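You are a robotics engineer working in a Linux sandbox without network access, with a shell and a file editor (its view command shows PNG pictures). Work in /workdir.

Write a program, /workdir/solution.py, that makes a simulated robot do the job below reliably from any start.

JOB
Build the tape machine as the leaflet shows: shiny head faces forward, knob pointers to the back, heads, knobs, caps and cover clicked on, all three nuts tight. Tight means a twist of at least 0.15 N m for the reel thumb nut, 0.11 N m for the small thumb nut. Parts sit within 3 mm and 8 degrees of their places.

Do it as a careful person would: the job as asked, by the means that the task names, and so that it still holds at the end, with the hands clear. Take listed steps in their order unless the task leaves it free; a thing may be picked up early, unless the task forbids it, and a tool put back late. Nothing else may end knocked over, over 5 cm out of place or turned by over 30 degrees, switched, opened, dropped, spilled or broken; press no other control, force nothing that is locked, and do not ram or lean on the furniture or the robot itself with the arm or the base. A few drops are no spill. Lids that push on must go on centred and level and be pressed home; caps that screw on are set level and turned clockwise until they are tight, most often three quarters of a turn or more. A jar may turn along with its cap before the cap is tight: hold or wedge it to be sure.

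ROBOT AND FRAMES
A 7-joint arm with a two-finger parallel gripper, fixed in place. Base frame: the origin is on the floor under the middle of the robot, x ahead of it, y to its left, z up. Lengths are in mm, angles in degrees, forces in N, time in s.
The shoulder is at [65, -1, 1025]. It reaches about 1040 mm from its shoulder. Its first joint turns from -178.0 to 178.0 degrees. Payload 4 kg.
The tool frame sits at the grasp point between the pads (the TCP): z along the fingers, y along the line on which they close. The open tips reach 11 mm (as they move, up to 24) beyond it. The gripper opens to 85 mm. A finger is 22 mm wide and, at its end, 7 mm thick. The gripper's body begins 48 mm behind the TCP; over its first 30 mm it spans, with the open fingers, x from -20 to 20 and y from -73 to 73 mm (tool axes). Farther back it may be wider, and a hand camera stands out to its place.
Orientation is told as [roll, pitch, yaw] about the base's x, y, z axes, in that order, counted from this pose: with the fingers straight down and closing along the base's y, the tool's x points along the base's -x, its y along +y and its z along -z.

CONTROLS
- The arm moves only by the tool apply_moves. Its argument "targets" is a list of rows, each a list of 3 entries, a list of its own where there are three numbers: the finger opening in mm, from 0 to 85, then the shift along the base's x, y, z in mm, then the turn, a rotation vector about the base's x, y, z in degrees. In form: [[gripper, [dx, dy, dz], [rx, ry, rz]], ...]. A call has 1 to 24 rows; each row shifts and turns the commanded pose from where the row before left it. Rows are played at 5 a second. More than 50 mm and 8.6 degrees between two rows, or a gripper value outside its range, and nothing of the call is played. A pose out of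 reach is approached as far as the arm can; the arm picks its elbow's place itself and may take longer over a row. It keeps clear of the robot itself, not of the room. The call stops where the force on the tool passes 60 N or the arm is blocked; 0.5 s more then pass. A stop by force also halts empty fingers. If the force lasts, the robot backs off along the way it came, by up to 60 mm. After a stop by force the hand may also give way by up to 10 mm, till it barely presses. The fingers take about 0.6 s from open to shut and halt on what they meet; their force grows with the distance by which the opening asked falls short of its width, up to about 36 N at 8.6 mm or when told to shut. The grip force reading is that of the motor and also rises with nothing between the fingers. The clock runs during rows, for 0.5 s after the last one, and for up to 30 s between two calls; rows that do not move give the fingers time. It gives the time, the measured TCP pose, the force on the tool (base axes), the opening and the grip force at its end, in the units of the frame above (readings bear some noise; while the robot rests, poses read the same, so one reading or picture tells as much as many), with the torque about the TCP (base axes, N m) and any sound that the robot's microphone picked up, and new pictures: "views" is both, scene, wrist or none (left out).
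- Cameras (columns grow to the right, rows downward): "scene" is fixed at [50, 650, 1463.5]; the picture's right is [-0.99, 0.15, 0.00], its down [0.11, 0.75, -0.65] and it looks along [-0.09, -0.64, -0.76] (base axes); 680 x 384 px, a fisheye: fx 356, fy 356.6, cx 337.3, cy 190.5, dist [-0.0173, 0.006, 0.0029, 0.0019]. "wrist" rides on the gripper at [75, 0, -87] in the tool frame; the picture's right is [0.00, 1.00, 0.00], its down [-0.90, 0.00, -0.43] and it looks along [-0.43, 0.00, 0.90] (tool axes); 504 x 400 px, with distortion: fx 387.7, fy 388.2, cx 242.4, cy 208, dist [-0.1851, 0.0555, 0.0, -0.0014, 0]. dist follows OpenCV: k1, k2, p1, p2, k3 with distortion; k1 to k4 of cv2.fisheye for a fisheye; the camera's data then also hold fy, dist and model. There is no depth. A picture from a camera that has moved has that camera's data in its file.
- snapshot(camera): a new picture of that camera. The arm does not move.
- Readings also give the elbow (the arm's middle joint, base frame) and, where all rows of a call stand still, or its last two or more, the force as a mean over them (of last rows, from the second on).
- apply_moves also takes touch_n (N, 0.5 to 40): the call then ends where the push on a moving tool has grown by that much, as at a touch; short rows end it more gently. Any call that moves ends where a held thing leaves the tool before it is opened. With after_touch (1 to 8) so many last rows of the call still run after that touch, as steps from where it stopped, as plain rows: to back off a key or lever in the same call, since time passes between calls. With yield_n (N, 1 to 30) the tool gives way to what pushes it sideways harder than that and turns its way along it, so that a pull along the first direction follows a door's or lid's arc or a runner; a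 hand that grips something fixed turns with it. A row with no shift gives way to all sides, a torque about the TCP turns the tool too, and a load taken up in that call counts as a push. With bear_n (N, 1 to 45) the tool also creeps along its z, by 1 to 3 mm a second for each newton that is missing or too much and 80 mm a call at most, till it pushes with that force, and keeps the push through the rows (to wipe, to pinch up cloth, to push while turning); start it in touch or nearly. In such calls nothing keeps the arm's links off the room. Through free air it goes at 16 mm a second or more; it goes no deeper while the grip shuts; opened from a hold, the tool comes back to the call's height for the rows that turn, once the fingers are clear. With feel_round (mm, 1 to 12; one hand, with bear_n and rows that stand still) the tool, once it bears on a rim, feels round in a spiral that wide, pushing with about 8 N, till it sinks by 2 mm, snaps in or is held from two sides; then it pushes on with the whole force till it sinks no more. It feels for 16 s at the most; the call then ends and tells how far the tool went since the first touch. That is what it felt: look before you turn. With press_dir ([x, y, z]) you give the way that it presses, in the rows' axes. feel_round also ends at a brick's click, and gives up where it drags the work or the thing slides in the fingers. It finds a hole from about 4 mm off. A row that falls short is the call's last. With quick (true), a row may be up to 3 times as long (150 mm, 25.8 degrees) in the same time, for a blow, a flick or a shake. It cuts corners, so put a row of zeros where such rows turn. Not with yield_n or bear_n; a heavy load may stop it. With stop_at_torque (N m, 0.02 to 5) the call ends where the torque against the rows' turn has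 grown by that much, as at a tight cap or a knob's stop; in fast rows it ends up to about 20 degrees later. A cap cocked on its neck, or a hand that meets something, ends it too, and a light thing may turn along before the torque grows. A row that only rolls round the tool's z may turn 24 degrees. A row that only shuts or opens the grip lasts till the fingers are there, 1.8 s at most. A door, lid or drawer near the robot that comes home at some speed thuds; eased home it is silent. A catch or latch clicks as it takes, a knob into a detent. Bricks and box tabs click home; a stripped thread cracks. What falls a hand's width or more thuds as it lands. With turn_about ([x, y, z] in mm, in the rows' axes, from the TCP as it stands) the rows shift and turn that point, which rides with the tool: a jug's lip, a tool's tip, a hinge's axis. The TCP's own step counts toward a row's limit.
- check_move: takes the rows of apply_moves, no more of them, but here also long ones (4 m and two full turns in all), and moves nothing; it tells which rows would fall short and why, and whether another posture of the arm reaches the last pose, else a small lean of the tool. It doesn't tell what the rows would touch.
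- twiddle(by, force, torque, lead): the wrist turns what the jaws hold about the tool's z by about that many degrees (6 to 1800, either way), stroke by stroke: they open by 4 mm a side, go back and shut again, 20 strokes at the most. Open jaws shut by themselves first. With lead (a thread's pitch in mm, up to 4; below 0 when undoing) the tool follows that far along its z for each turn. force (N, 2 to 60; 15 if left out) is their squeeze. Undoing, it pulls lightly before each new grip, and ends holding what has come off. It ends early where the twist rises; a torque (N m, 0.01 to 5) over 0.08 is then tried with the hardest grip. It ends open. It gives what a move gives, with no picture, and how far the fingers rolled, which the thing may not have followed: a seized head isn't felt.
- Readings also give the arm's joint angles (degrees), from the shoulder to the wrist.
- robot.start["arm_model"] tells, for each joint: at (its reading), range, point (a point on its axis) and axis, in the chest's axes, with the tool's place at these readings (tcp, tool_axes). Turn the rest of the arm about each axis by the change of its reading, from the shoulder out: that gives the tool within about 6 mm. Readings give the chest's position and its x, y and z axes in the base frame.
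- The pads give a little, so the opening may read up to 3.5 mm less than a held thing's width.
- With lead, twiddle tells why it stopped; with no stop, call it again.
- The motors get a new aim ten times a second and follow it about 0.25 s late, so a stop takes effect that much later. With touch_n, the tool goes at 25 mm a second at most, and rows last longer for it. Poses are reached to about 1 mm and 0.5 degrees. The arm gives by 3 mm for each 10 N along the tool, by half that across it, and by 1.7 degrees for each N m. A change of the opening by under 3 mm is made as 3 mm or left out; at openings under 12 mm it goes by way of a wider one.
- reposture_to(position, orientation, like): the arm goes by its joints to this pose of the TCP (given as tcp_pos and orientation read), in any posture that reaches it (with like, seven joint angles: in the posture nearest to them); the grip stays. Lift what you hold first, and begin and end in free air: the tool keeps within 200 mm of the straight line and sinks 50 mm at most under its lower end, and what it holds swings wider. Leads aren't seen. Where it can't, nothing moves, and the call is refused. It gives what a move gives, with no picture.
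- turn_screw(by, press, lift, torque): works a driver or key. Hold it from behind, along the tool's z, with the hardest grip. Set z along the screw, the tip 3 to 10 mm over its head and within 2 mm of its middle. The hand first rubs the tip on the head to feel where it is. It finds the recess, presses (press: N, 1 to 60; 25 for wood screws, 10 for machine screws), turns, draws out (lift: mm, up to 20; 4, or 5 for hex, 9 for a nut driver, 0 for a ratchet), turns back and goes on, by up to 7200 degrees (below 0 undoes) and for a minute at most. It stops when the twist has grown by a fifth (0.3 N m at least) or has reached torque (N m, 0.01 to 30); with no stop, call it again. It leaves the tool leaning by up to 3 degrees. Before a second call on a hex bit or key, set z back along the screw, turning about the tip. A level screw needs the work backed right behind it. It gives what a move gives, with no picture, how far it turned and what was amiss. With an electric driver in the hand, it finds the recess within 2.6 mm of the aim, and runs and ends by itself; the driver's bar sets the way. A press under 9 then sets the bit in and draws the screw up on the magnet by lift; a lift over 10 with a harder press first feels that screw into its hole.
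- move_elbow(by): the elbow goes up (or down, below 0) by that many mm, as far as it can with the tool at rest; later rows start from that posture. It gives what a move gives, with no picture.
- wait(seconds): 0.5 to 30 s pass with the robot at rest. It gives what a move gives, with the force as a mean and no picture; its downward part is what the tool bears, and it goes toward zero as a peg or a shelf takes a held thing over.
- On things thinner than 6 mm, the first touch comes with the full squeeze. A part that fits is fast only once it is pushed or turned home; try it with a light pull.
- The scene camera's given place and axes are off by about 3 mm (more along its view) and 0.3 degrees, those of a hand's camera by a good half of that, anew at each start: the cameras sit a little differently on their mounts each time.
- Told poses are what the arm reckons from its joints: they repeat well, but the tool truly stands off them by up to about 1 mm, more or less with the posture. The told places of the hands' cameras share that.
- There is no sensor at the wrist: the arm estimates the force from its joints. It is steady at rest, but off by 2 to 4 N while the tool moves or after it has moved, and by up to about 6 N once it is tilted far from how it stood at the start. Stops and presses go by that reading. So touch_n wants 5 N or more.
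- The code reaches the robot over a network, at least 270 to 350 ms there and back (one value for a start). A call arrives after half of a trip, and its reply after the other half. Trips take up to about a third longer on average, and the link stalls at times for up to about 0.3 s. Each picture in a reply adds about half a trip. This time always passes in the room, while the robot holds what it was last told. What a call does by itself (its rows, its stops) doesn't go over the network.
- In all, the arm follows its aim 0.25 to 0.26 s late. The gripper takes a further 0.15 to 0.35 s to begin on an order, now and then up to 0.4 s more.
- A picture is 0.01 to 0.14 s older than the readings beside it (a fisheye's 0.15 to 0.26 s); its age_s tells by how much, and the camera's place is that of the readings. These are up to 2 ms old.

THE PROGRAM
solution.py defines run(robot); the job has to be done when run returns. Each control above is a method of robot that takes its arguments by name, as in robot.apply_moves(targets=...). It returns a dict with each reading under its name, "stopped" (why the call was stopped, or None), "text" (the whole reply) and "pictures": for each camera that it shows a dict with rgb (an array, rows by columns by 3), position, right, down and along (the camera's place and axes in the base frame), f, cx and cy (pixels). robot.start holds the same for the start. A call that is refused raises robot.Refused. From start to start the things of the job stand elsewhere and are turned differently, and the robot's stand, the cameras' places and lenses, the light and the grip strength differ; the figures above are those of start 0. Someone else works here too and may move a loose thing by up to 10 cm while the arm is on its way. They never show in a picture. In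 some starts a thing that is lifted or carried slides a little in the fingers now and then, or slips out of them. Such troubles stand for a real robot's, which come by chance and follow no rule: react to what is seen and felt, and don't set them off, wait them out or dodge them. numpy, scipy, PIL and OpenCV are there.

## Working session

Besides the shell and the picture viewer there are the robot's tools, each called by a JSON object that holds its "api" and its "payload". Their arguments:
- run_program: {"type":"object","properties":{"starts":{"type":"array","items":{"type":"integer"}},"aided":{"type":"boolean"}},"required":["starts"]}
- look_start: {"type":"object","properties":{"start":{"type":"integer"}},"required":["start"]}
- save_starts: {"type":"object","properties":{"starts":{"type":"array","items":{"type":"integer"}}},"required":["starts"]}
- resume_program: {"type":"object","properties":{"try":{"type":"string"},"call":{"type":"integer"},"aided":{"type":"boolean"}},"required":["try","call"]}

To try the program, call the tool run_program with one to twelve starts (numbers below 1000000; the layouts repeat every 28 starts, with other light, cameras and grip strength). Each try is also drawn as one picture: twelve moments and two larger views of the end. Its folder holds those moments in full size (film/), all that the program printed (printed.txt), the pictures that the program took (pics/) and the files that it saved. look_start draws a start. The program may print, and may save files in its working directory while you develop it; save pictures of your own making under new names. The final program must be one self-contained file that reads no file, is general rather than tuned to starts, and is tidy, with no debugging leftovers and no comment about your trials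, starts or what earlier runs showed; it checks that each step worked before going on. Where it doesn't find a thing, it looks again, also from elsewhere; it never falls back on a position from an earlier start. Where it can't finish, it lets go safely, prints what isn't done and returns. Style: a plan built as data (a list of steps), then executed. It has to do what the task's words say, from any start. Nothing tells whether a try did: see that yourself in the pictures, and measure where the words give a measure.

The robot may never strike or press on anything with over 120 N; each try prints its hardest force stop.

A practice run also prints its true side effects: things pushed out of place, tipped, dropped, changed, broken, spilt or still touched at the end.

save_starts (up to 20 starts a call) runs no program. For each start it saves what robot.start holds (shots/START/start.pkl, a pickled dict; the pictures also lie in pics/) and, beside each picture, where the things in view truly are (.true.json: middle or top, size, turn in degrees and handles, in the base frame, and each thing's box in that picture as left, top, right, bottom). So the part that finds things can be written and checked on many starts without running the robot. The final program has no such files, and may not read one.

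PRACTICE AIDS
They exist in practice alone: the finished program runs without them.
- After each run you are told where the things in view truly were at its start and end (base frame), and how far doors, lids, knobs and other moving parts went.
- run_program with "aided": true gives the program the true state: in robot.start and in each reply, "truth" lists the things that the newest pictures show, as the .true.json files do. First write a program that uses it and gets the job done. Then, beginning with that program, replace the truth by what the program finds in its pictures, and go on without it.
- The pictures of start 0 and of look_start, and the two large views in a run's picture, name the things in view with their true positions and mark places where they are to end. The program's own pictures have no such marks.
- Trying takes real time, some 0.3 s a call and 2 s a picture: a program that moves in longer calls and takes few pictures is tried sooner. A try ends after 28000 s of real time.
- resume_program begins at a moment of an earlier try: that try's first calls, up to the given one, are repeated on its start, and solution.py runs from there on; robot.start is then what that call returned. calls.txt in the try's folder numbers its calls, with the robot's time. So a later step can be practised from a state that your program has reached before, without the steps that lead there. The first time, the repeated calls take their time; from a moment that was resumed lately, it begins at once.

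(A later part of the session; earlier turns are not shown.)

```bash
cd /workdir; sed -n '960,1260p' runs/029_start616038/calls.log | grep -E '^## (examined|rescue|put down|closed)' | cut -c1-220; ls runs/029_start616038/pics | tail -5; cat tools/ld.py
```

```text
## examined [225.72 629.33 746.08] 178.93 1.69
## rescue True 94.16 20.02 False
## closed 27.9 28
## put down [157.99 634.19 817.82] 88.0 65.0 94.67
## examined [202.32 625.33 745.6 ] 179.1 1.71
## rescue True 91.8 20.02 False
## closed 27.9 28
## put down [157.98 634.19 817.61] 88.0 65.0 94.66
## examined [207.86 621.13 745.79] 178.66 1.71
## rescue True 269.24 30.03 False
## closed 27.9 28
## put down [202.04 625.8  818.3 ] 272.0 60.0 90.32
## examined [140.71 636.56 745.62] 179.21 1.71
## rescue True 266.6 30.01 False
## closed 27.9 28
## put down [171.98 636.91 818.13] 271.97 60.0 90.36
## examined [119.92 643.65 745.49] 179.31 1.69
## rescue True 267.53 30.01 False
## closed 27.9 28
## put down [172.17 636.88 817.74] 271.98 60.0 90.3
## examined [119.87 642.29 745.62] 179.07 1.71
## rescue True 268.25 30.01 False
## closed 27.9 28
## put down [171.97 636.91 818.96] 271.97 60.0 90.34
## examined [108.93 662.43 745.48] 179.08 1.72
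## rescue True 257.63 20.02 False
## closed 27.9 28
## put down [167.27 636.56 818.45] 241.68 65.0 95.22
## examined [115.5  676.83 745.94] 177.08 1.72
## rescue True 237.3 10.41 False
## closed 27.9 28
## put down [167.62 636.29 818.04] 241.72 65.0 105.21
## examined [115.75 676.07 745.79] 178.81 1.73
## rescue True 238.12 50.01 False
## closed 27.9 28
## put down [130.19 652.74 824.15] 268.25 40.0 89.58
## examined [176.9  641.9  745.64] 178.58 1.7
## rescue True 266.88 20.05 False
## closed 27.9 28
## put down [196.8  625.59 818.26] 241.72 65.0 95.28
## examined [147.68 666.2  745.9 ] 178.73 1.73
## rescue True 238.51 50.01 False
## closed 27.9 28
## put down [130.51 652.7  823.11] 268.28 40.0 89.63
992_wrist.png
993_wrist.json
993_wrist.png
995_wrist.json
995_wrist.png
import pickle,glob,sys,os
os.environ.setdefault('OMP_NUM_THREADS','1')
exec(''.join(open(f).read() for f in sorted(glob.glob('/workdir/src/*.py'))))
sys.path.insert(0,'/workdir/tools'); from mont import mont
np.set_printoptions(suppress=True,precision=2,linewidth=200)
def load(run,pics=True):
    f=open(f'/workdir/runs/{run}/replies.pkl','rb'); o=[]
    while True:
        try: n,name,kw,r=pickle.load(f)
        except Exception: return o
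        if pics:
            for p in r['pictures'].values(): p['rgb']=cv2.imdecode(p['rgb'],1)
        if 'tcp_pos' not in r: r={**o[-1][3],'pictures':r['pictures'],'truth':r.get('truth')}
        o.append((n,name,kw,r))
def crop(v,outline,frame,size=230,half=None,draw=True):
    u=v.project(carry(frame,outline[:,:3])); c=(u.max(0)+u.min(0))/2; h=half or (u.max(0)-u.min(0)).max()*.8
    s=size/2/h; M=np.array([[s,0,size/2-s*c[0]],[0,s,size/2-s*c[1]]])
    im=cv2.warpAffine(np.ascontiguousarray(v.told['rgb'][...,::-1]),M,(size,size),flags=cv2.INTER_CUBIC)
    im=(255*(im/255.)**.7).astype(np.uint8)
    if draw:
        for p in (u-c)*s+size/2: cv2.circle(im,tuple((p*16).astype(int).tolist()),12,(0,255,0),-1,cv2.LINE_AA,4)
    return im
def RV(r,lens): return View(r['pictures']['wrist'],lens,pose(*r['tcp_pos'],*r['orientation'][::-1]),r['gripper_width'])
def load_n(run,N):
    f=open(f'/workdir/runs/{run}/replies.pkl','rb'); o=[]
    for _ in range(N):
        try: n,name,kw,r=pickle.load(f)
        except Exception: break
        for p in r['pictures'].values(): p['rgb']=cv2.imdecode(p['rgb'],1)
        if 'tcp_pos' not in r: r={**o[-1][3],'pictures':r['pictures'],'truth':r.get('truth')}
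        o.append((n,name,kw,r))
    return o
```

```bash
cd /workdir; sed -n 120,218p src/20_kit.py; for d in runs/0[12]*; do if [ -f $d/calls.log ]; then n=$(grep -c 'slipped' $d/calls.log); m=$(grep -c 'shifted' $d/calls.log); k=$(grep -c 'TROUBLE DROPPED' $d/calls.log); echo "$(basename $d) $n/$m/$k"; fi; done | sed 's/_start/:/' | tr '\n' ' '
```

```text
    collar = [circle(0.66 * radius, 0, count=16)] if torque else []
    shape = solid(disc(radius), (3 if torque else 0, height), [paint] * 3, disc(radius - 3, 10),
                  [bore(3.2, height)], [bore(3.2, 0)] + collar, [hole(height, 1), hole(0, -1)])
    kind = Kind(name, count, (width, width, height), look, outline, circle(radius, 3 if torque else 2), shape, "loose")
    return replace(kind, fit="screw", catch=8.4, torque=torque) if torque else replace(kind, either_way=True)


ERASE_HEAD = head("erase head", BLACK)
RECORD_HEAD = head("record head", RED)
PLAY_HEAD = head("playback head", YELLOW)
SPEED_KNOB = knob("speed knob", ORANGE)
LEVEL_KNOB = knob("level knob", GREEN)
GUIDE_ROLLER = ring("guide roller", 2, 23.0, 18, WHITE)
PINCH_ROLLER = Kind(
    "rubber pinch roller", 1, (28, 28, 18),
    Look(18, 1.5, (BLACK, rings(9.5, 12)), rings(18), [(DULL_BRASS, rings(5.5))]),
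    np.vstack([circle(13.8, 17.7), circle(6.5, 18.3, LIGHTER, count=24), circle(4.3, 18.3, DARKER, count=20)]),
    circle(13.8, 0),
    solid(disc(14), (0, 18), [BLACK] * 3, disc(10.5, 10), *([circle(6.5, z, LIGHTER, count=12)] for z in (18, 0)),
          [(DULL_BRASS, spots(disc(5.5, 8), z, up), 1) for z, up in ((18, 1), (0, -1))]),
    "loose", either_way=True)
SMALL_NUT = ring("small thumb nut", 1, 22.2, 13, STEEL, torque=0.11)
CAP = Kind(
    "roller cap", 2, (18, 18, 12), Look(12, 1.5, (BLUE, rings(3, 6)), rings(13)), circle(7.9, 12), circle(9, 0),
    solid(disc(9), (0, 12), [BLUE] * 3, disc(6, 10), [], [bore(3, 0)],
          [(BLUE, spots(disc(1, 4), 12, 1), 1), hole(0, -1)]),
    "click", 4.5)
COVER = Kind(
    "head cover", 1, (142, 28, 10), Look(10, 3.0, (CREAM, border(68, 10)), border(78, 21)),
    np.vstack([rectangle(-71, 71, -14, 14, 10, LIGHTER, 4.0)]
              + [circle(3.3, 10, DARKER, x, count=16) for x in (-62, 62)]),
    rectangle(-71, 71, -14, 14, 0, step=4.0),
    solid(np.array([(71.0, -14), (71, 14), (-71, 14), (-71, -14)]), (0, 10), [CREAM] * 3, grid(span(63, 14), (-9, 9)),
          [bore(3.3, 10, -62), bore(3.3, 10, 62), rectangle(-53, 53, -3.4, 3.4, 10, step=6.0)],
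          [bore(3.3, 0, -62), bore(3.3, 0, 62)]),
    "click", 4.5, 180, (0, 180))
PLATTER = Kind(
    "reel platter", 2, (56, 56, 10), Look(10, 2.0, (BLACK, rings(10, 17, 23)), rings(33)),
    np.vstack([circle(26.3, 9.6, DARKER, count=48), circle(4.2, 9.6, count=16)]), circle(27.6, 0),
    solid(disc(28, 28), (0, 9), [BLACK, STEEL, STEEL], np.vstack([disc(12, 6), disc(22, 12)]),
          [circle(4.2, 10, count=12), circle(26.2, 10, DARKER, count=28)], [bore(4.2, 0)]),
    "loose")
FULL_REEL = reel("full reel", DEEP_RED)
EMPTY_REEL = reel("empty reel", STEEL)
REEL_NUT = ring("reel thumb nut", 2, 26.4, 15, BRASS, torque=0.15)
TWINS = {GUIDE_ROLLER: SMALL_NUT, SMALL_NUT: GUIDE_ROLLER}     # these differ in little but their height


@dataclass(eq=False)
class Step:
    panel: int       # the number of its picture in the leaflet
    kind: Kind
    seat: tuple      # where the part's foot ends, in the deck's frame
    entry: float     # the height of the tip of the post that it goes on

    @property
    def rise(self):
        return self.entry - self.seat[2]

    def __str__(self):
        side = "" if self.kind.count == 1 else "left " if self.seat[0] < 0 else "right "
        return f"step {self.panel}, {side}{self.kind.name}"


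PLAN = [
    Step(2, ERASE_HEAD, (-34, -51, 0), 8.5),
    Step(2, RECORD_HEAD, (0, -51, 0), 8.5),
    Step(2, PLAY_HEAD, (34, -51, 0), 8.5),
    Step(3, SPEED_KNOB, (-118, -88, 1.5), 12.5),
    Step(3, LEVEL_KNOB, (-70, -88, 1.5), 12.5),
    Step(4, GUIDE_ROLLER, (-118, -35, 2), 29),
    Step(4, GUIDE_ROLLER, (118, -35, 2), 29),
    Step(4, PINCH_ROLLER, (94, -81, 2), 30),
    Step(5, SMALL_NUT, (94, -81, 20), 30),
    Step(5, CAP, (-118, -35, 21), 29),
    Step(5, CAP, (118, -35, 21), 29),
    Step(6, COVER, (0, -52, 24), 32),
    Step(7, PLATTER, (-75, 45, 2), 46),
    Step(7, PLATTER, (75, 45, 2), 46),
    Step(8, FULL_REEL, (-75, 45, 12), 46),
    Step(8, EMPTY_REEL, (75, 45, 12), 46),
    Step(9, REEL_NUT, (-75, 45, 36), 46),
    Step(9, REEL_NUT, (75, 45, 36), 46),
]

# What stands on the bare deck: x, y, radius and height.
POSTS = [(-75, 45, 4, 46), (75, 45, 4, 46), (-118, -35, 3, 29), (118, -35, 3, 29), (94, -81, 4, 30),
         (94, -61, 3, 22), (-62, -52, 5, 32), (62, -52, 5, 32), (-118, -88, 3, 12.5), (-70, -88, 3, 12.5),
         (-34, -52, 4, 8.5), (0, -52, 4, 8.5), (34, -52, 4, 8.5)]
WASHERS = [(-75, 45, 7.9), (75, 45, 7.9), (-118, -35, 6.9), (118, -35, 6.9), (94, -81, 6.9)]
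DECK_OUTLINE = np.vstack(
    [rectangle(-149.2, 149.2, -109.6, 109.6, 0, LIGHTER, 10.0),
     rectangle(-72.1, 72.1, -68.1, -35.9, 0, DARKER, 5.0),
     rectangle(-21.1, 37.1, -101.1, -78.9, 0, LIGHTER, 3.0)]
    + [circle(radius, 1.7, YELLOWER, x, y, 16) for x, y, radius in WASHERS])
DECK_LOOK = Look(0, 5.0, (SLATE, np.vstack([border(140, 100), border(100, 60)])), border(178, 128),
                 [(WOOD, grid([-156, 156], span(100, 10))), (DIAL, patch(24, 6, 6, 8, -90))])


010:0 0/0/0 010:13 0/0/0 011:0 0/0/0 011:13 0/0/0 012:0 0/0/0 012:13 0/0/0 013:13 0/0/0 014:13 0/0/0 015:13 0/0/0 016:2801 0/0/0 016:2802 0/0/0 016:2803 0/0/0 016:2804 0/0/0 016:2805 0/0/0 016:2806 0/0/0 016:2807 0/0/0 016:2808 0/0/0 016:2809 0/0/0 016:2810 0/0/0 016:2811 0/0/0 016:2812 0/0/0 017:2801 0/0/0 017:2802 3/0/0 017:2803 1/1/0 017:2804 0/0/0 017:2805 0/0/0 017:2806 0/0/0 017:2807 1/1/0 017:2808 0/0/0 017:2809 1/0/0 017:2810 0/0/0 017:2811 1/0/0 017:2812 0/0/0 018:2814 0/0/0 018:2815 0/0/0 018:2816 0/0/0 018:2817 0/0/0 018:2818 0/0/0 018:2819 0/0/0 018:2820 0/0/0 018:2821 0/0/0 019:2813 1/3/0 019:504022 1/2/6 020:2842 1/0/0 020:2843 0/0/0 020:2844 1/0/0 020:2845 0/0/0 020:2846 1/1/0 020:2847 0/0/0 020:2848 1/0/0 020:2849 0/0/0 020:2850 0/1/0 020:2851 0/0/0 020:2852 1/0/0 020:2853 3/1/0 024:504026 3/0/9 024:504027 0/0/3 024:504028 0/0/6 024:504029 0/0/2 024:504030 2/0/8 024:504031 0/0/2 024:504032 0/0/9 024:504033 0/0/4 024:504034 3/1/8 024:504035 0/0/9 024:504036 0/0/8 024:504037 0/0/2 026:504038 0/0/7 026:504040 0/0/8 026:504042 0/0/1 026:504044 0/1/5 026:504046 0/0/7 026:504048 0/0/3 026:616001 0/0/5 026:616004 0/0/2 026:616007 0/0/6 026:616022 0/0/4 026:616024 0/0/4 026:616026 3/1/4 027:504048 0/0/5 027:616001 0/0/3 027:616004 0/0/3 027:616032 3/0/9 027:616033 0/0/5 027:616035 1/0/4 027:616038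 0/0/9 027:616041 0/0/2 027:616044 2/3/5 027:616060 2/0/4 028:504048 1/1/5 028:504053 1/0/8 028:504056 0/0/10 028:616035 1/0/3 028:616038 0/0/2 028:616047 0/0/4 028:616050 0/0/7 028:616059 0/0/4 029:504048 4/4/7 029:616004 0/0/2 029:616035 0/1/8 029:616038 0/0/6 029:616044 1/0/5 029:616062 0/0/2 
```

```bash
cd /workdir; sed -n '684,1200p' runs/029_start616035/calls.log | grep -E '^## (examined|rescue|put down|closed|shoved|guesses|TROUBLE|hover)' | sed 's/np.float64//g' | cut -c1-200; echo; sed -n '185,300p' runs/029_start616062/calls.log | grep -E '^## ' | sed 's/np.float64//g' | cut -c1-200
```

```text
## TROUBLE DROPPED
## guesses [([39.0, -394.0, 751.0], (0.71)), ([159.0, -384.0, 809.0], (0.62)), ([56.0, -374.0, 751.0], (0.27))]
## examined [  51.53 -376.9   751.13] 85.69 -0.18
## examined [ 154.74 -391.05  809.18] 79.06 0.01
## guesses [([127.0, -309.0, 751.0], (0.32)), ([323.0, -432.0, 809.0], (0.28)), ([246.0, -371.0, 807.0], (0.23))]
## examined [ 113.58 -319.31  751.2 ] 71.73 -0.15
## examined [ 340.77 -408.67  811.68] 2.99 0.0
## examined [ 242.54 -369.75  809.08] 89.87 -0.04
## guesses [([418.0, -274.0, 852.0], (1.39)), ([266.0, -453.0, 829.0], (1.36)), ([560.0, -81.0, 750.0], (1.06))]
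## examined [ 433.13 -285.07  815.88] 26.55 0.0
## examined [ 268.1  -458.43  810.78] 14.12 0.0
## examined [567.19 -82.62 750.94] 86.81 0.56
## rescue False 129.25 0.0 False
## shoved True [13.81 14.47  0.  ] [ 15.88  13.71 -11.44] [567.19 -82.62 750.94]
## TROUBLE the small thumb nut does not stand on the bench
## guesses [([578.0, -65.0, 747.0], (0.9)), ([485.0, 14.0, 747.0], (0.78)), ([542.0, -21.0, 752.0], (0.56))]
## examined [578.52 -64.95 746.53] 0.25 0.58
## examined [483.46  14.35 746.5 ] 0.02 0.51
## examined [549.86 -28.11 750.99] 84.49 0.5
## guesses [([370.0, -390.0, 809.0], (0.56)), ([519.0, -379.0, 752.0], (0.5)), ([347.0, -414.0, 811.0], (0.46))]
## examined [ 369.73 -391.31  809.34] 85.32 0.15
## examined [ 528.14 -366.96  752.74] 118.72 0.38
## examined [ 340.96 -408.67  811.69] 11.55 0.0
## guesses [([484.0, 17.0, 750.0], (1.35)), ([532.0, -40.0, 751.0], (0.93)), ([375.0, -391.0, 809.0], (0.93))]
## examined [483.52  14.16 746.5 ] 0.0 0.5
## hover small thumb nut [578.48 -66.09 740.  ] True 0.07 False 0.0
## TROUBLE no small thumb nut is to be seen standing on the bench
## guesses [([550.0, 114.0, 751.0], (0.37)), ([529.0, 97.0, 752.0], (0.21)), ([390.0, -32.0, 751.0], (0.18))]
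## examined [548.92 127.69 751.24] 72.56 -0.13
## examined [524.23  97.48 751.03] 89.26 -0.05
## examined [387.81 -39.02 751.06] 92.7 -0.19
## guesses [([385.0, -387.0, 809.0], (0.5)), ([347.0, -415.0, 810.0], (0.42)), ([520.0, -380.0, 753.0], (0.41))]
## examined [ 369.94 -390.94  809.02] 87.86 0.1
## examined [ 340.98 -408.85  811.65] 12.19 0.0
## examined [ 530.1  -365.29  753.09] 120.37 0.37
## guesses [([540.0, -24.0, 753.0], (0.85)), ([510.0, -21.0, 751.0], (0.8)), ([493.0, -6.0, 751.0], (0.79))]
## examined [529.13 -11.18 750.8 ] 63.55 0.4
## examined [498.37  -5.88 751.19] 74.96 0.4
## examined [483.88  14.12 746.5 ] 0.03 0.0
## rescue True 140.93 26.45 False
## closed 0.0 13
## TROUBLE the fingers did not close on the small thumb nut
## guesses [([336.0, -97.0, 751.0], (0.56)), ([535.0, -14.0, 751.0], (0.29))]
## examined [338.07 -91.93 751.26] 79.23 -0.17
## examined [532.55 -10.41 751.18] 92.74 0.11
## guesses [([433.0, -286.0, 819.0], (0.86)), ([384.0, -390.0, 809.0], (0.52)), ([349.0, -416.0, 821.0], (0.37))]
## examined [ 433.88 -285.05  810.86] 4.64 0.0
## examined [ 372.29 -388.52  809.09] 84.71 0.11
## guesses [([530.0, -33.0, 751.0], (0.83)), ([730.0, -444.0, 751.0], (0.73)), ([413.0, -341.0, 809.0], (0.58))]
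## examined [547.18 -21.23 752.62] 84.96 0.42
## examined [ 727.87 -436.68  751.63] 100.56 1.02
## TROUBLE there is no room to grip the small thumb nut
## guesses [([657.0, -482.0, 751.0], (0.94)), ([643.0, -500.0, 752.0], (0.9)), ([696.0, -433.0, 752.0], (0.84))]
## examined [ 655.48 -480.78  751.75] 82.51 0.81
## examined [ 656.77 -481.69  752.31] 105.89 0.85
## examined [ 676.51 -457.16  752.28] 105.05 0.94
## rescue False 231.7 30.0 False
## shoved True [-5.63 19.19  0.  ] [ -4.05  14.08 -23.77] [ 676.51 -457.16  752.28]
## TROUBLE the small thumb nut does not stand on the bench
## guesses [([530.0, -400.0, 751.0], (0.44)), ([567.0, -396.0, 751.0], (0.3))]
## examined [ 524.76 -375.36  752.77] 122.83 0.41
## examined [ 563.34 -385.6   752.77] 119.91 0.18
## guesses [([519.0, -381.0, 752.0], (0.52)), ([388.0, -386.0, 809.0], (0.49)), ([487.0, -324.0, 810.0], (0.37))]
## examined [ 525.96 -370.37  752.4 ] 119.0 0.39
## examined [ 370.17 -390.45  809.06] 84.69 0.2
## examined [ 469.68 -333.08  809.65] 111.04 0.05
## guesses [([582.0, -59.0, 750.0], (0.94)), ([314.0, -609.0, 753.0], (0.93)), ([376.0, -394.0, 811.0], (0.89))]
## examined [580.88 -62.21 746.51] 0.05 0.0
## examined [ 321.74 -613.12  751.22] 75.7 0.0
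## examined [ 376.03 -395.27  809.09] 75.18 0.14
## rescue False 128.93 0.0 False
## shoved True [ 9.59 17.55  0.  ] [ 10.11  13.27 -13.95] [ 524.76 -375.36  752.77]
## TROUBLE the small thumb nut does not stand on the bench
## guesses [([391.0, -405.0, 822.0], (0.64)), ([538.0, -356.0, 752.0], (0.33)), ([422.0, -369.0, 809.0], (0.21))]
## examined [ 384.34 -402.36  809.31] 65.08 0.17
## examined [ 534.67 -360.03  752.74] 120.41 0.4
## guesses [([303.0, -615.0, 753.0], (0.78)), ([529.0, -363.0, 752.0], (0.59)), ([349.0, -416.0, 809.0], (0.57))]
## examined [ 319.04 -614.02  751.25] 60.28 0.0
## examined [ 534.28 -361.51  753.29] 117.96 0.34
## examined [ 341.18 -408.6   810.76] 3.17 0.0
## guesses [([350.0, -419.0, 810.0], (0.91)), ([372.0, -395.0, 809.0], (0.81)), ([744.0, -429.0, 751.0], (0.61))]
## examined [ 340.77 -408.88  811.37] 1.69 0.0
## examined [ 348.72 -413.84  809.3 ] 82.7 0.32
## examined [ 734.91 -446.72  751.46] 102.94 1.01
## TROUBLE there is no room to grip the small thumb nut
## guesses [([737.0, -436.0, 751.0], (0.48))]
## examined [ 732.99 -444.01  751.64] 70.39 0.75
## guesses [([535.0, -367.0, 749.0], (0.45)), ([488.0, -325.0, 811.0], (0.37)), ([349.0, -415.0, 821.0], (0.37))]
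## examined [ 534.4  -360.89  752.9 ] 120.12 0.34
## examined [ 475.39 -334.29  809.49] 71.61 0.14
## examined [ 341.22 -408.8   809.14] 8.27 0.0
## guesses [([342.0, -682.0, 753.0], (1.25)), ([547.0, -21.0, 752.0], (1.03)), ([353.0, -420.0, 809.0], (0.81))]
## examined [ 342.94 -683.79  747.76] 178.3 0.0
## examined [551.18 -24.92 751.5 ] 79.37 0.47
## TROUBLE there is no room to grip the small thumb nut

## TROUBLE DROPPED
## guesses [([336.0, 81.0, 750.0], (0.69)), ([448.0, -38.0, 809.0], (0.47)), ([457.0, -8.0, 836.0], (0.26))]
## examined [337.96  81.19 751.19] 85.9 0.76 TRUE [-1.   0.8 -0.2] 87
## examined [440.42 -32.62 810.57] 109.64 -0.22
## guesses [([335.0, 80.0, 752.0], (1.01))]
## examined [338.4   80.83 751.14] 86.48 1.18 TRUE [-1.4  1.2 -0.1] 87
## TROUBLE there is no room to grip the speed knob
## guesses [([336.0, 80.0, 750.0], (0.71)), ([461.0, -39.0, 809.0], (0.25)), ([440.0, -37.0, 809.0], (0.16))]
## examined [337.17  80.89 751.12] 86.25 0.79 TRUE [-0.2  1.1 -0.1] 87
## guesses [([331.0, 81.0, 752.0], (0.5))]
## examined [337.61  80.74 751.07] 86.4 0.95 TRUE [-0.6  1.3 -0.1] 87
## TROUBLE there is no room to grip the speed knob
## guesses [([337.0, 81.0, 751.0], (0.9)), ([440.0, 3.0, 851.0], (0.35)), ([450.0, -21.0, 821.0], (0.33))]
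## examined [338.05  80.76 751.28] 87.23 1.21 TRUE [-1.   1.2 -0.3] 87
## TROUBLE there is no room to grip the speed knob
## guesses [([337.0, 81.0, 751.0], (0.83)), ([449.0, -27.0, 814.0], (0.37)), ([445.0, -2.0, 843.0], (0.27))]
## examined [337.65  80.58 750.96] 87.14 0.72 TRUE [-0.7  1.4  0. ] 87
## guesses [([333.0, 80.0, 752.0], (0.91))]
## examined [337.79  80.87 751.1 ] 86.05 1.18 TRUE [-0.8  1.1 -0.1] 87
## TROUBLE there is no room to grip the speed knob
## guesses [([337.0, 81.0, 751.0], (0.55)), ([434.0, -36.0, 809.0], (0.47)), ([454.0, -26.0, 815.0], (0.34))]
## examined [337.71  81.01 751.03] 87.41 1.12 TRUE [-0.7  1.  -0. ] 87
## TROUBLE there is no room to grip the speed knob
```

View /workdir/runs/029_start616035/film.png

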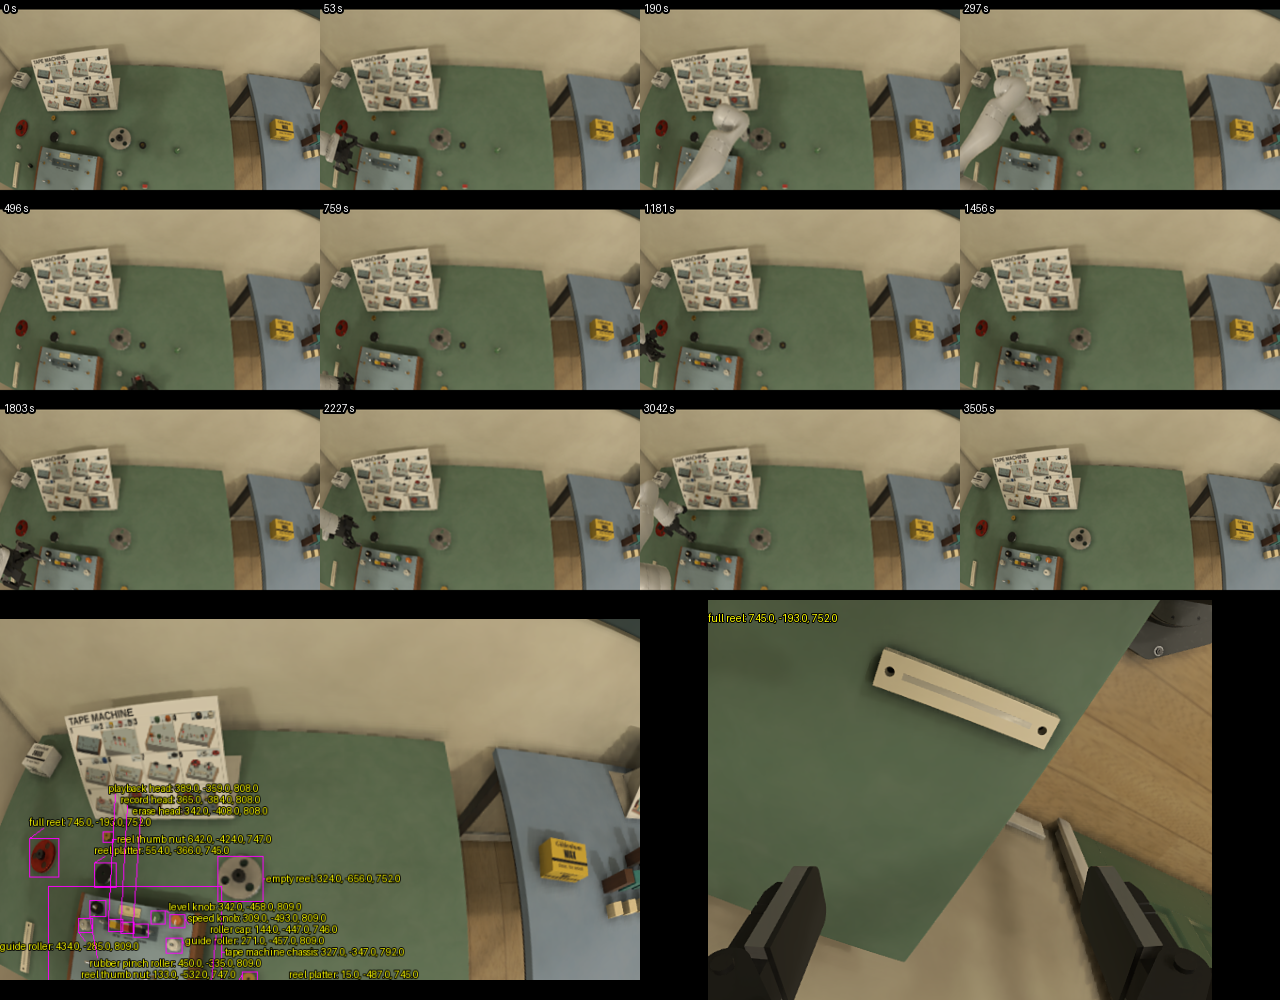

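```bash
cd /workdir; ls -la dev tools; cat dev/rec.py; for f in dev/e1[0-9].py; do echo "--- $f"; head -30 $f | cut -c1-200; done 2>/dev/null | head -120; cat tools/mc.py
```

```text
dev:
total 10720
drwxr-xr-x  2 agent agent     4096 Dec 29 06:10 .
drwxr-xr-x 16 agent agent     4096 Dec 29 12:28 ..
-rw-r--r--  1 agent agent     1368 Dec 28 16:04 base.py
-rw-r--r--  1 agent agent     2687 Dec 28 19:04 cal008.pkl
-rw-r--r--  1 agent agent 10897046 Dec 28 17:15 cal11.pkl
-rw-r--r--  1 agent agent     1385 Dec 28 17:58 e1.py
-rw-r--r--  1 agent agent     2006 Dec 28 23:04 e10.py
-rw-r--r--  1 agent agent     2023 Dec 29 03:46 e11.py
-rw-r--r--  1 agent agent     2893 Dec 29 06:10 e12.py
-rw-r--r--  1 agent agent     3943 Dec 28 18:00 e2.py
-rw-r--r--  1 agent agent     1040 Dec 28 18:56 e3.py
-rw-r--r--  1 agent agent     1468 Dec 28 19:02 e4.py
-rw-r--r--  1 agent agent      516 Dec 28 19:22 e5.py
-rw-r--r--  1 agent agent      780 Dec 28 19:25 e6.py
-rw-r--r--  1 agent agent      428 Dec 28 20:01 e7.py
-rw-r--r--  1 agent agent     1924 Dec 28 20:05 e8.py
-rw-r--r--  1 agent agent     3063 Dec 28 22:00 e9.py
-rw-r--r--  1 agent agent      184 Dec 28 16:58 m11.npy
-rw-r--r--  1 agent agent     2106 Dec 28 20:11 rec.py
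-rw-r--r--  1 agent agent     4034 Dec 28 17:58 state.pkl

tools:
total 156
drwxr-xr-x  2 agent agent 4096 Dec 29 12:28 .
drwxr-xr-x 16 agent agent 4096 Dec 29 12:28 ..
-rw-r--r--  1 agent agent 1710 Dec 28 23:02 bl.py
-rw-r--r--  1 agent agent 1063 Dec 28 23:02 cam.py
-rw-r--r--  1 agent agent 1308 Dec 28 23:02 chk.py
-rw-r--r--  1 agent agent  698 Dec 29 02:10 dat.py
-rw-r--r--  1 agent agent 1132 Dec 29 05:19 dr.py
-rw-r--r--  1 agent agent  364 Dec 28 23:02 ed.py
-rw-r--r--  1 agent agent  843 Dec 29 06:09 fin.py
-rw-r--r--  1 agent agent 2379 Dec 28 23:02 geo1.py
-rw-r--r--  1 agent agent 4142 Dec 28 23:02 geo2.py
-rw-r--r--  1 agent agent 2270 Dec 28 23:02 geo3.py
-rw-r--r--  1 agent agent 1097 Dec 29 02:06 gg.py
-rw-r--r--  1 agent agent 1595 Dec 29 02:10 ih.py
-rw-r--r--  1 agent agent 1378 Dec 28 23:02 lay.py
-rw-r--r--  1 agent agent 1695 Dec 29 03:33 ld.py
-rw-r--r--  1 agent agent  379 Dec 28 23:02 lg.py
-rw-r--r--  1 agent agent 2524 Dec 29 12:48 mc.py
-rwxr-xr-x  1 agent agent  144 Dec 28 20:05 mon.sh
-rw-r--r--  1 agent agent  711 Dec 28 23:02 mont.py
-rwxr-xr-x  1 agent agent  252 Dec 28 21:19 nt.sh
-rw-r--r--  1 agent agent 1213 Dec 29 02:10 o1.py
-rw-r--r--  1 agent agent  741 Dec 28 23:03 o2.py
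-rw-r--r--  1 agent agent 1357 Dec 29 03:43 ob.py
-rw-r--r--  1 agent agent  631 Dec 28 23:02 pk.py
-rw-r--r--  1 agent agent  641 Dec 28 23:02 prep.py
-rw-r--r--  1 agent agent  807 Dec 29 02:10 q.py
-rw-r--r--  1 agent agent 1193 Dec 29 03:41 rp.py
-rw-r--r--  1 agent agent  647 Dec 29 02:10 sd.py
-rwxr-xr-x  1 agent agent  285 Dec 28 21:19 seg.sh
-rw-r--r--  1 agent agent 1953 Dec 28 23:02 sp.py
-rw-r--r--  1 agent agent 2284 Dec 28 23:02 st.py
-rw-r--r--  1 agent agent  500 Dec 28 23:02 stats.py
-rw-r--r--  1 agent agent  496 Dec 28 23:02 sv.py
-rw-r--r--  1 agent agent 1365 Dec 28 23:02 t1.py
-rw-r--r--  1 agent agent 1014 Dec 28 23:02 t2.py
-rw-r--r--  1 agent agent  890 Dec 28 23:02 v1.py
-rw-r--r--  1 agent agent  690 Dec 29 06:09 ve.py

# ---- dev only
import pickle, time, os, traceback
np.set_printoptions(suppress=True,precision=2,linewidth=200)
class Rec:
    def __init__(s,robot,verbose=False):
        s.r=robot; s.start=robot.start; s.Refused=robot.Refused; s.n=0; s.truth={}; s.verbose=verbose
        s.f=open('calls.log','w'); s.p=open('replies.pkl','wb'); s.keep('start',{},robot.start)
    def keep(s,name,kw,r):
        for t in r.get('truth',[]) or []: s.truth[(t['name'],tuple(t['centre']))]=t
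        q=dict(r); q['pictures']={k:{**v,'rgb':cv2.imencode('.jpg',np.ascontiguousarray(v['rgb']),[1,97,cv2.IMWRITE_JPEG_SAMPLING_FACTOR,cv2.IMWRITE_JPEG_SAMPLING_FACTOR_444])[1]} for k,v in (r.get('pictures') or {}).items() if k=='wrist'}
        pickle.dump((s.n,name,kw,q),s.p); s.p.flush()
        k={a:b for a,b in kw.items() if a not in('targets','views')}
        if 'targets' in kw: k['d']=np.round(np.sum([t[1] for t in kw['targets']],0),1).tolist(); k['g']=round(kw['targets'][-1][0],1); k['n']=len(kw['targets'])
        known=('t:','tcp_pos','orientation','force:','mean force','torque:','gripper_width','finger_force','joint angles','elbow','chest','joints allow','pictures','stops so far')
        ex=' | '.join(l for l in r.get('text','').split('\n') if l and not l.startswith(known))
        line=f"{s.n} t{r.get('t')} {name.replace('apply_moves','mv')} {k} -> {r.get('tcp_pos')} {r.get('orientation')} F{r.get('force')} w{r.get('gripper_width')} ff{r.get('finger_force')} {'PIC ' if q['pictures'] else ''}{ex}".replace("'",'').replace(', ',',')
        s.f.write(line+'\n'); s.f.flush()
        if s.verbose: print(line)
    def note(s,*a): s.f.write('## '+' '.join(map(str,a))+'\n'); s.f.flush()
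    def __getattr__(s,name):
        def f(**kw):
            r=getattr(s.r,name)(**kw); s.n+=1; s.keep(name,kw,r); return r
        return f
def save_state(S,rb,name='state.pkl'):
    B=S.bench
    pickle.dump(dict(lens=S.arm.lens,tone=S.tone,deck=B.deck,leaflet=B.leaflet,bare=B.bare,loose=[(p.kind.name,p.frame,p.score) for p in B.loose],built=len(B.built),call=rb.n,truth=list(rb.truth.values())),open(name,'wb'))
--- dev/e10.py

# ---- dev runner: start numbers >= 500000 drop parts on purpose
real_run=run
def run(robot):
    st=int(os.getcwd().split('start')[-1].split('_')[0]); rb=Rec(robot); rng=np.random.default_rng(st); me=[]
    def note(s,*a):
        if not me: me.append(s)
        if isinstance(a[0],Step):
            s.dropped=False
            if not s.bench.built: save_state(s,rb)
            pickle.dump((s.arm.lens,s.tone,s.bench,PLAN.index(a[0])),open(f'bench{rb.n}.pkl','wb')) if False else None
        if a[0]=='TROUBLE': print(PLAN[len(s.bench.built)] if len(s.bench.built)<18 else 'end','call',rb.n,a[1])
        if a[0]=='examined':
            k=PLAN[len(s.bench.built)].kind; c=[t for t in s.arm.reply.get('truth') or [] if t['name']==k.name]
            if c: t=min(c,key=lambda t:length(np.array(t['centre'])-a[1])); a=(*a,'TRUE',(np.array(t['centre'])-a[1]).round(1),t.get('tilt'))
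        rb.note(*[round(float(x),2) if isinstance(x,(float,np.floating)) else x for x in a])
    Builder.note=note
    if st>=500000:
        bring=Builder.bring
        def dropping(s,step):
            if s.dropped or rng.random()>DROP: return bring(s,step)
            s.dropped=True; A=s.arm; B=s.bench; seat=bring(s,step); mode=rng.random()
            if mode<.55:
                A.move(raised(A.hand,-rng.uniform(0,32)))
                if rng.random()<.6: A.move(pose(*rng.normal(0,14,2))@A.hand) if step.rise>20 or A.carried[2,3]>DECK_Z+48 else A.move(pose(*rng.normal(0,4,2))@A.hand)
            elif mode<.75: s.go(upright(pose(*carry(B.deck,(rng.uniform(-170,170),rng.uniform(-120,120),0))[:2],TRAVEL_HEIGHT,yaw_of(A.hand))))
            else:
                sp=B.free_spots(step.kind.radius+45); q=sp[rng.integers(len(sp))]; s.go(pose(*q[:2],TRAVEL_HEIGHT,bearing(q)+180,-rng.uniform(0,38)))
            s.let_go(); raise Trouble('DROPPED')
        Builder.bring=dropping
--- dev/e11.py

# ---- dev runner: start numbers >= 500000 drop parts on purpose
real_run=run
def run(robot):
    st=int(os.getcwd().split('start')[-1].split('_')[0]); rb=Rec(robot); rng=np.random.default_rng(st); me=[]
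    def note(s,*a):
        if not me: me.append(s)
        if isinstance(a[0],Step):
            s.dropped=False
            if not s.bench.built: save_state(s,rb)
            pickle.dump((s.arm.lens,s.tone,s.bench,PLAN.index(a[0])),open(f'bench{rb.n}.pkl','wb')) if False else None
        if a[0]=='TROUBLE' and str(a[1])!='DROPPED' and 'not stand on' not in str(a[1]): print(len(s.bench.built),rb.n,str(a[1])[4:44],end='; ')
        if a[0]=='examined':
            k=PLAN[len(s.bench.built)].kind; c=[t for t in s.arm.reply.get('truth') or [] if t['name']==k.name]
            if c: t=min(c,key=lambda t:length(np.array(t['centre'])-a[1])); a=(*a,'TRUE',(np.array(t['centre'])-a[1]).round(1),t.get('tilt'))
        rb.note(*[round(float(x),2) if isinstance(x,(float,np.floating)) else x for x in a])
    Builder.note=note
    if st>=500000:
        bring=Builder.bring
        def dropping(s,step):
            if s.dropped or rng.random()>DROP: return bring(s,step)
            s.dropped=True; A=s.arm; move=A.move
            def cut(*poses,**kw):
                del A.move
                rows=A.rows(poses,48.); k=int(rng.uniform(0.2,1)*len(rows)); w=min(85.,A.width+12)
                spin=rng.normal(0,3.,3)*(1,1,0)*(rng.random()<.6)
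                rows=rows[:k]+[[w,r[1],np.clip(np.array(r[2])*.5+spin,-4.9,4.9).tolist()] for r in (rows+A.still(2))[k:k+2]]
                for f in range(0,len(rows),24): A.call('apply_moves',targets=rows[f:f+24],views='none')
                A.opening=w; A.unload(); raise Trouble('DROPPED')
            A.move=cut
--- dev/e12.py

# ---- dev runner: start numbers >= 500000 drop parts on purpose
real_run=run
def run(robot):
    st=int(os.getcwd().split('start')[-1].split('_')[0]); rb=Rec(robot); rng=np.random.default_rng(st); me=[]
    def note(s,*a):
        if not me: me.append(s)
        if isinstance(a[0],Step):
            s.dropped=False
            if not s.bench.built: save_state(s,rb)
            pickle.dump((s.arm.lens,s.tone,s.bench,PLAN.index(a[0])),open(f'bench{rb.n}.pkl','wb')) if False else None
        if a[0]=='TROUBLE' and str(a[1])!='DROPPED' and 'not stand on' not in str(a[1]): print(len(s.bench.built),rb.n,str(a[1])[4:44],end='; ')
        if a[0]=='examined':
            k=PLAN[len(s.bench.built)].kind; c=[t for t in s.arm.reply.get('truth') or [] if t['name']==k.name]
            if c: t=min(c,key=lambda t:length(np.array(t['centre'])-a[1])); a=(*a,'TRUE',(np.array(t['centre'])-a[1]).round(1),t.get('tilt'))
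        rb.note(*[round(float(x),2) if isinstance(x,(float,np.floating)) else x for x in a])
    Builder.note=note
    if st>=500000:
        bring=Builder.bring
        def dropping(s,step):
            if s.dropped or rng.random()>(DROP if st<600000 else .3): return bring(s,step)
            s.dropped=True; A=s.arm; move=A.move
            if st>=600000:
                k=step.kind; D=s.bench.deck
                for _ in range(200):
                    side=rng.integers(4); r=min(k.size[:2])/2+rng.uniform(1.5,5); u=rng.uniform(-.9,.9)
                    c=[(162+r,112*u),(-162-r,112*u),(162*u,112+r),(162*u,-112-r)][side]
                    yaw=yaw_of(D)+(0 if side<2 else 90)+180*rng.integers(2)
                    h=pose(yaw=yaw,pitch=rng.choice([0,0,35,-35])*(k.radius<20)); p=carry(D,(*c,18))
                    h=pose(*(p-carry(h,A.load.centre)))@h
exec(open('/workdir/tools/ld.py').read())
import time,collections
K={s.kind.name:s.kind for s in PLAN}
rng=np.random.default_rng(int(sys.argv[1])); N=int(sys.argv[2])
runs=sorted(glob.glob('/workdir/runs/024*/state.pkl'))
class R: start=load_n('024_start504029',2)[0][3]
FAR=[]; res=collections.Counter(); T=collections.defaultdict(list)
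for it in range(N):
    S=pickle.load(open(runs[rng.integers(len(runs))],'rb')); i=rng.integers(18); step=PLAN[i]; k=step.kind
    b=Builder(R); b.note=lambda *a:None
    need=[s.kind for s in PLAN[i+1:]]; loose=[]
    for n,f,s in S['loose']:
        if K[n] in need: need.remove(K[n]); loose.append(Part(K[n],f,s))
    b.bench=B=Bench(S['deck'],S['leaflet'],S['bare'],loose); B.built=PLAN[:i]
    room=Room(B); tree=KDTree(room.points)
    where=rng.choice(['wall','deck','part']) if loose else 'wall'
    for tr in range(3000):
        tilt=rng.choice([0,90,180]) if k.radius<20 else 0
        rot=pose(yaw=rng.uniform(0,360))@pose(roll=tilt)@pose(yaw=90*rng.integers(4))
        if where=='part':
            q=loose[rng.integers(len(loose))]; c=q.centre+np.r_[rng.uniform(-1,1,2)*(q.kind.radius+k.radius+10),0]
        else: c=carry(B.deck,np.r_[rng.uniform(-1,1,2)*(172+k.radius,122+k.radius),0])
        if bool(B.over_deck(c))!=(where=='deck'): continue
        f=pose(*c[:2],0)@rot@pose(*-k.centre); p=Part(k,f); p.frame=raised(f,B.floor(c)-p.points()[:,2].min())
        P=p.points()
        if where!='deck' and (B.over_deck(P).any() or not B.bears(P)): continue
        if where=='deck' and not B.over_deck(P).all(): continue
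        if any(o.covers(x) for o in loose+B.mounted() for x in [p.centre]) or any(p.covers(x) and tilt!=90 for x in carry(B.deck,np.array(POSTS)[:,:3]*(1,1,0))): continue
        d=tree.query(P)[0].min()
        if 1.5<d<5 and KDTree(room.points[:,:2]).query(p.centre[:2])[0]>min(k.size[:2])/2-1: break
    else: continue
    t=time.time(); g,_=b.choose_grip(p,step); r='grip'
    n=0; c0=carry(inverse(B.deck),p.centre).round()
    while not g:
        n+=1
        try:
            if n>6: raise Trouble()
            sh=b.choose_shove(p); w=sh.way; r='%s%d'%('top' if sh.on_top else 'shove',n)
            p.frame=pose(*w*(1-4/length(w)))@p.frame; g,_=b.choose_grip(p,step)
        except Trouble: r='none'; print('none',n,k.name,where,tilt,c0,round(distance_out(p.centre)),flush=True); break
    res[str(where),r]+=1; T[r].append(time.time()-t)
print(sorted(res.items())); print({k:(round(np.mean(v),1),round(max(v),1)) for k,v in T.items()})
```

```bash
cd /workdir; cp -r src src_029; grep -n -A14 'def finger_boxes' src/*.py; grep -n -A4 'def tip_depth' src/*.py; grep -n -A8 '^def pose' src/*.py; grep -n -A4 -E '^def (span|grid)' src/*.py; cat tools/ed.py; sed -n 1,30p src/10_head.py
```

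```text
src/30_view.py:8:def finger_boxes(opening):
src/30_view.py-9-    """Both fingers as boxes in the hand's frame, each a pair of opposite corners."""
src/30_view.py-10-    y, z = opening / 2, -tip_depth(opening)
src/30_view.py-11-    left = np.array([[(-11, y, z), (11, y + 7.5, z + 14)],
src/30_view.py-12-                     [(-11, y, z + 14), (11, y + 15, z + 38)],
src/30_view.py-13-                     [(-19, y, z + 38), (19, y + 34, z + 56)],
src/30_view.py-14-                     [(-20, y, z + 56), (20, min(y + 50, 73), z + 80)]])
src/30_view.py-15-    return np.sort(np.vstack([left, left * (1, -1, 1)]), axis=1)
src/30_view.py-16-
src/30_view.py-17-
src/30_view.py-18-def sample(image, pixels):
src/30_view.py-19-    """The image's values at any array of pixel places; zero outside of it."""
src/30_view.py-20-    flat = pixels.reshape(-1, 2).astype(np.float32)
src/30_view.py-21-    rows = np.resize(flat, (-(-len(flat) // 1024), 1024, 2))
src/30_view.py-22-    values = cv2.remap(image, rows, None, cv2.INTER_LINEAR)
src/30_view.py:3:def tip_depth(opening):
src/30_view.py-4-    """How far the finger tips reach beyond the TCP; they swing on links."""
src/30_view.py-5-    return 24.0 - 0.92 * (57.15 - np.sqrt(57.15 ** 2 - (opening / 2 - 4.9) ** 2))
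src/30_view.py-6-
src/30_view.py-7-
src/10_head.py:25:def pose(x=0.0, y=0.0, z=0.0, yaw=0.0, pitch=0.0, roll=0.0):
src/10_head.py-26-    matrix = np.eye(4)
src/10_head.py-27-    matrix[:3, :3] = Rotation.from_euler("xyz", [roll, pitch, yaw], degrees=True).as_matrix()
src/10_head.py-28-    matrix[:3, 3] = x, y, z
src/10_head.py-29-    return matrix
src/10_head.py-30-
src/10_head.py-31-
src/10_head.py-32-def place_of(frame):
src/10_head.py-33-    return frame[:3, 3]
--
src/75_grips.py:66:def poses_behind(part, heading, floor):
src/75_grips.py-67-    """The poses in which the shut fingertips stand behind a part, each with how far they are off its line."""
src/75_grips.py-68-    line = pose(*part.centre[:2], floor + 3, heading)
src/75_grips.py-69-    points = carry(inverse(line), part.points())
src/75_grips.py-70-    for lean, turn in grid((0, -6, 6, -15, 15, -30, 30), range(0, 360, 90)):
src/75_grips.py-71-        hand = pose(roll=lean) @ pose(z=tip_depth(0), yaw=turn)
src/75_grips.py-72-        corners = carry(hand, corners_of(finger_boxes(0)))
src/75_grips.py-73-        lowest = corners[:, 2].min()
src/75_grips.py-74-        front = corners[corners[:, 2] - lowest < points[:, 2].max(), 0].max()
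--
src/75_grips.py:79:def poses_on_top(part):
src/75_grips.py-80-    """The poses in which they bear on it, each with how far off its middle; leaned, they do so with an edge."""
src/75_grips.py-81-    top = max(part.points()[:, 2].max(), part.centre[2] + part.kind.height / 2 * part.frame[2, 2])
src/75_grips.py-82-    tilts = np.vstack([grid(span(60, 15), [0]), grid([0], [-45, -30, -15, 15, 30, 45])])
src/75_grips.py-83-    return [(pose(*part.centre[:2], top, yaw) @ pose(off * np.sign(lean), -off * np.sign(roll), pitch=lean, roll=roll)
src/75_grips.py-84-             @ pose(-11 * np.sign(lean), 7.5 * np.sign(roll), tip_depth(0)), off)
src/75_grips.py-85-            for yaw, off in grid(range(0, 360, 15), (0, 3, 6)) for lean, roll in tilts]
src/75_grips.py-86-
src/75_grips.py-87-
src/10_head.py:74:def grid(*axes):
src/10_head.py-75-    return np.stack(np.meshgrid(*axes, indexing="ij"), -1).reshape(-1, len(axes)).astype(float)
src/10_head.py-76-
src/10_head.py-77-
src/10_head.py:78:def span(half, step):
src/10_head.py-79-    count = int(round(half / step))
src/10_head.py-80-    return np.arange(-count, count + 1) * step
src/10_head.py-81-
src/10_head.py-82-
def sub(f,*pairs):
    import glob
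    p=glob.glob(f'/workdir/src/{f}*.py')[0]; s=open(p).read()
    for a,b in zip(pairs[::2],pairs[1::2]):
        if isinstance(a,tuple):
            i=s.index(a[0]); j=s.index(a[1],i+1) if a[1] else len(s); s=s[:i]+b+s[j:]
        else:
            assert s.count(a)==1,(s.count(a),a); s=s.replace(a,b)
    open(p,'w').write(s)
"""Builds the tape machine from its kit, in the order of the leaflet.

Lengths are in mm, angles in degrees, forces in N. A pose is a 4 x 4 matrix.
The hand's frame sits at the TCP: z points back along the fingers, y along the
line on which they close, and the hand camera stands on its -x side.
The deck's frame sits in the middle of the chassis' top: x right, y to the back.
A part's frame sits in the middle of its foot.
"""
from contextlib import suppress
from copy import copy
from dataclasses import dataclass, field, replace
from functools import cache, cached_property
from itertools import takewhile

import cv2
import numpy as np
from scipy.ndimage import gaussian_filter1d
from scipy.optimize import least_squares
from scipy.spatial import KDTree
from scipy.spatial.transform import Rotation


# ---------------------------------------------------------------- geometry

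def pose(x=0.0, y=0.0, z=0.0, yaw=0.0, pitch=0.0, roll=0.0):
    matrix = np.eye(4)
    matrix[:3, :3] = Rotation.from_euler("xyz", [roll, pitch, yaw], degrees=True).as_matrix()
    matrix[:3, 3] = x, y, z
    return matrix
```

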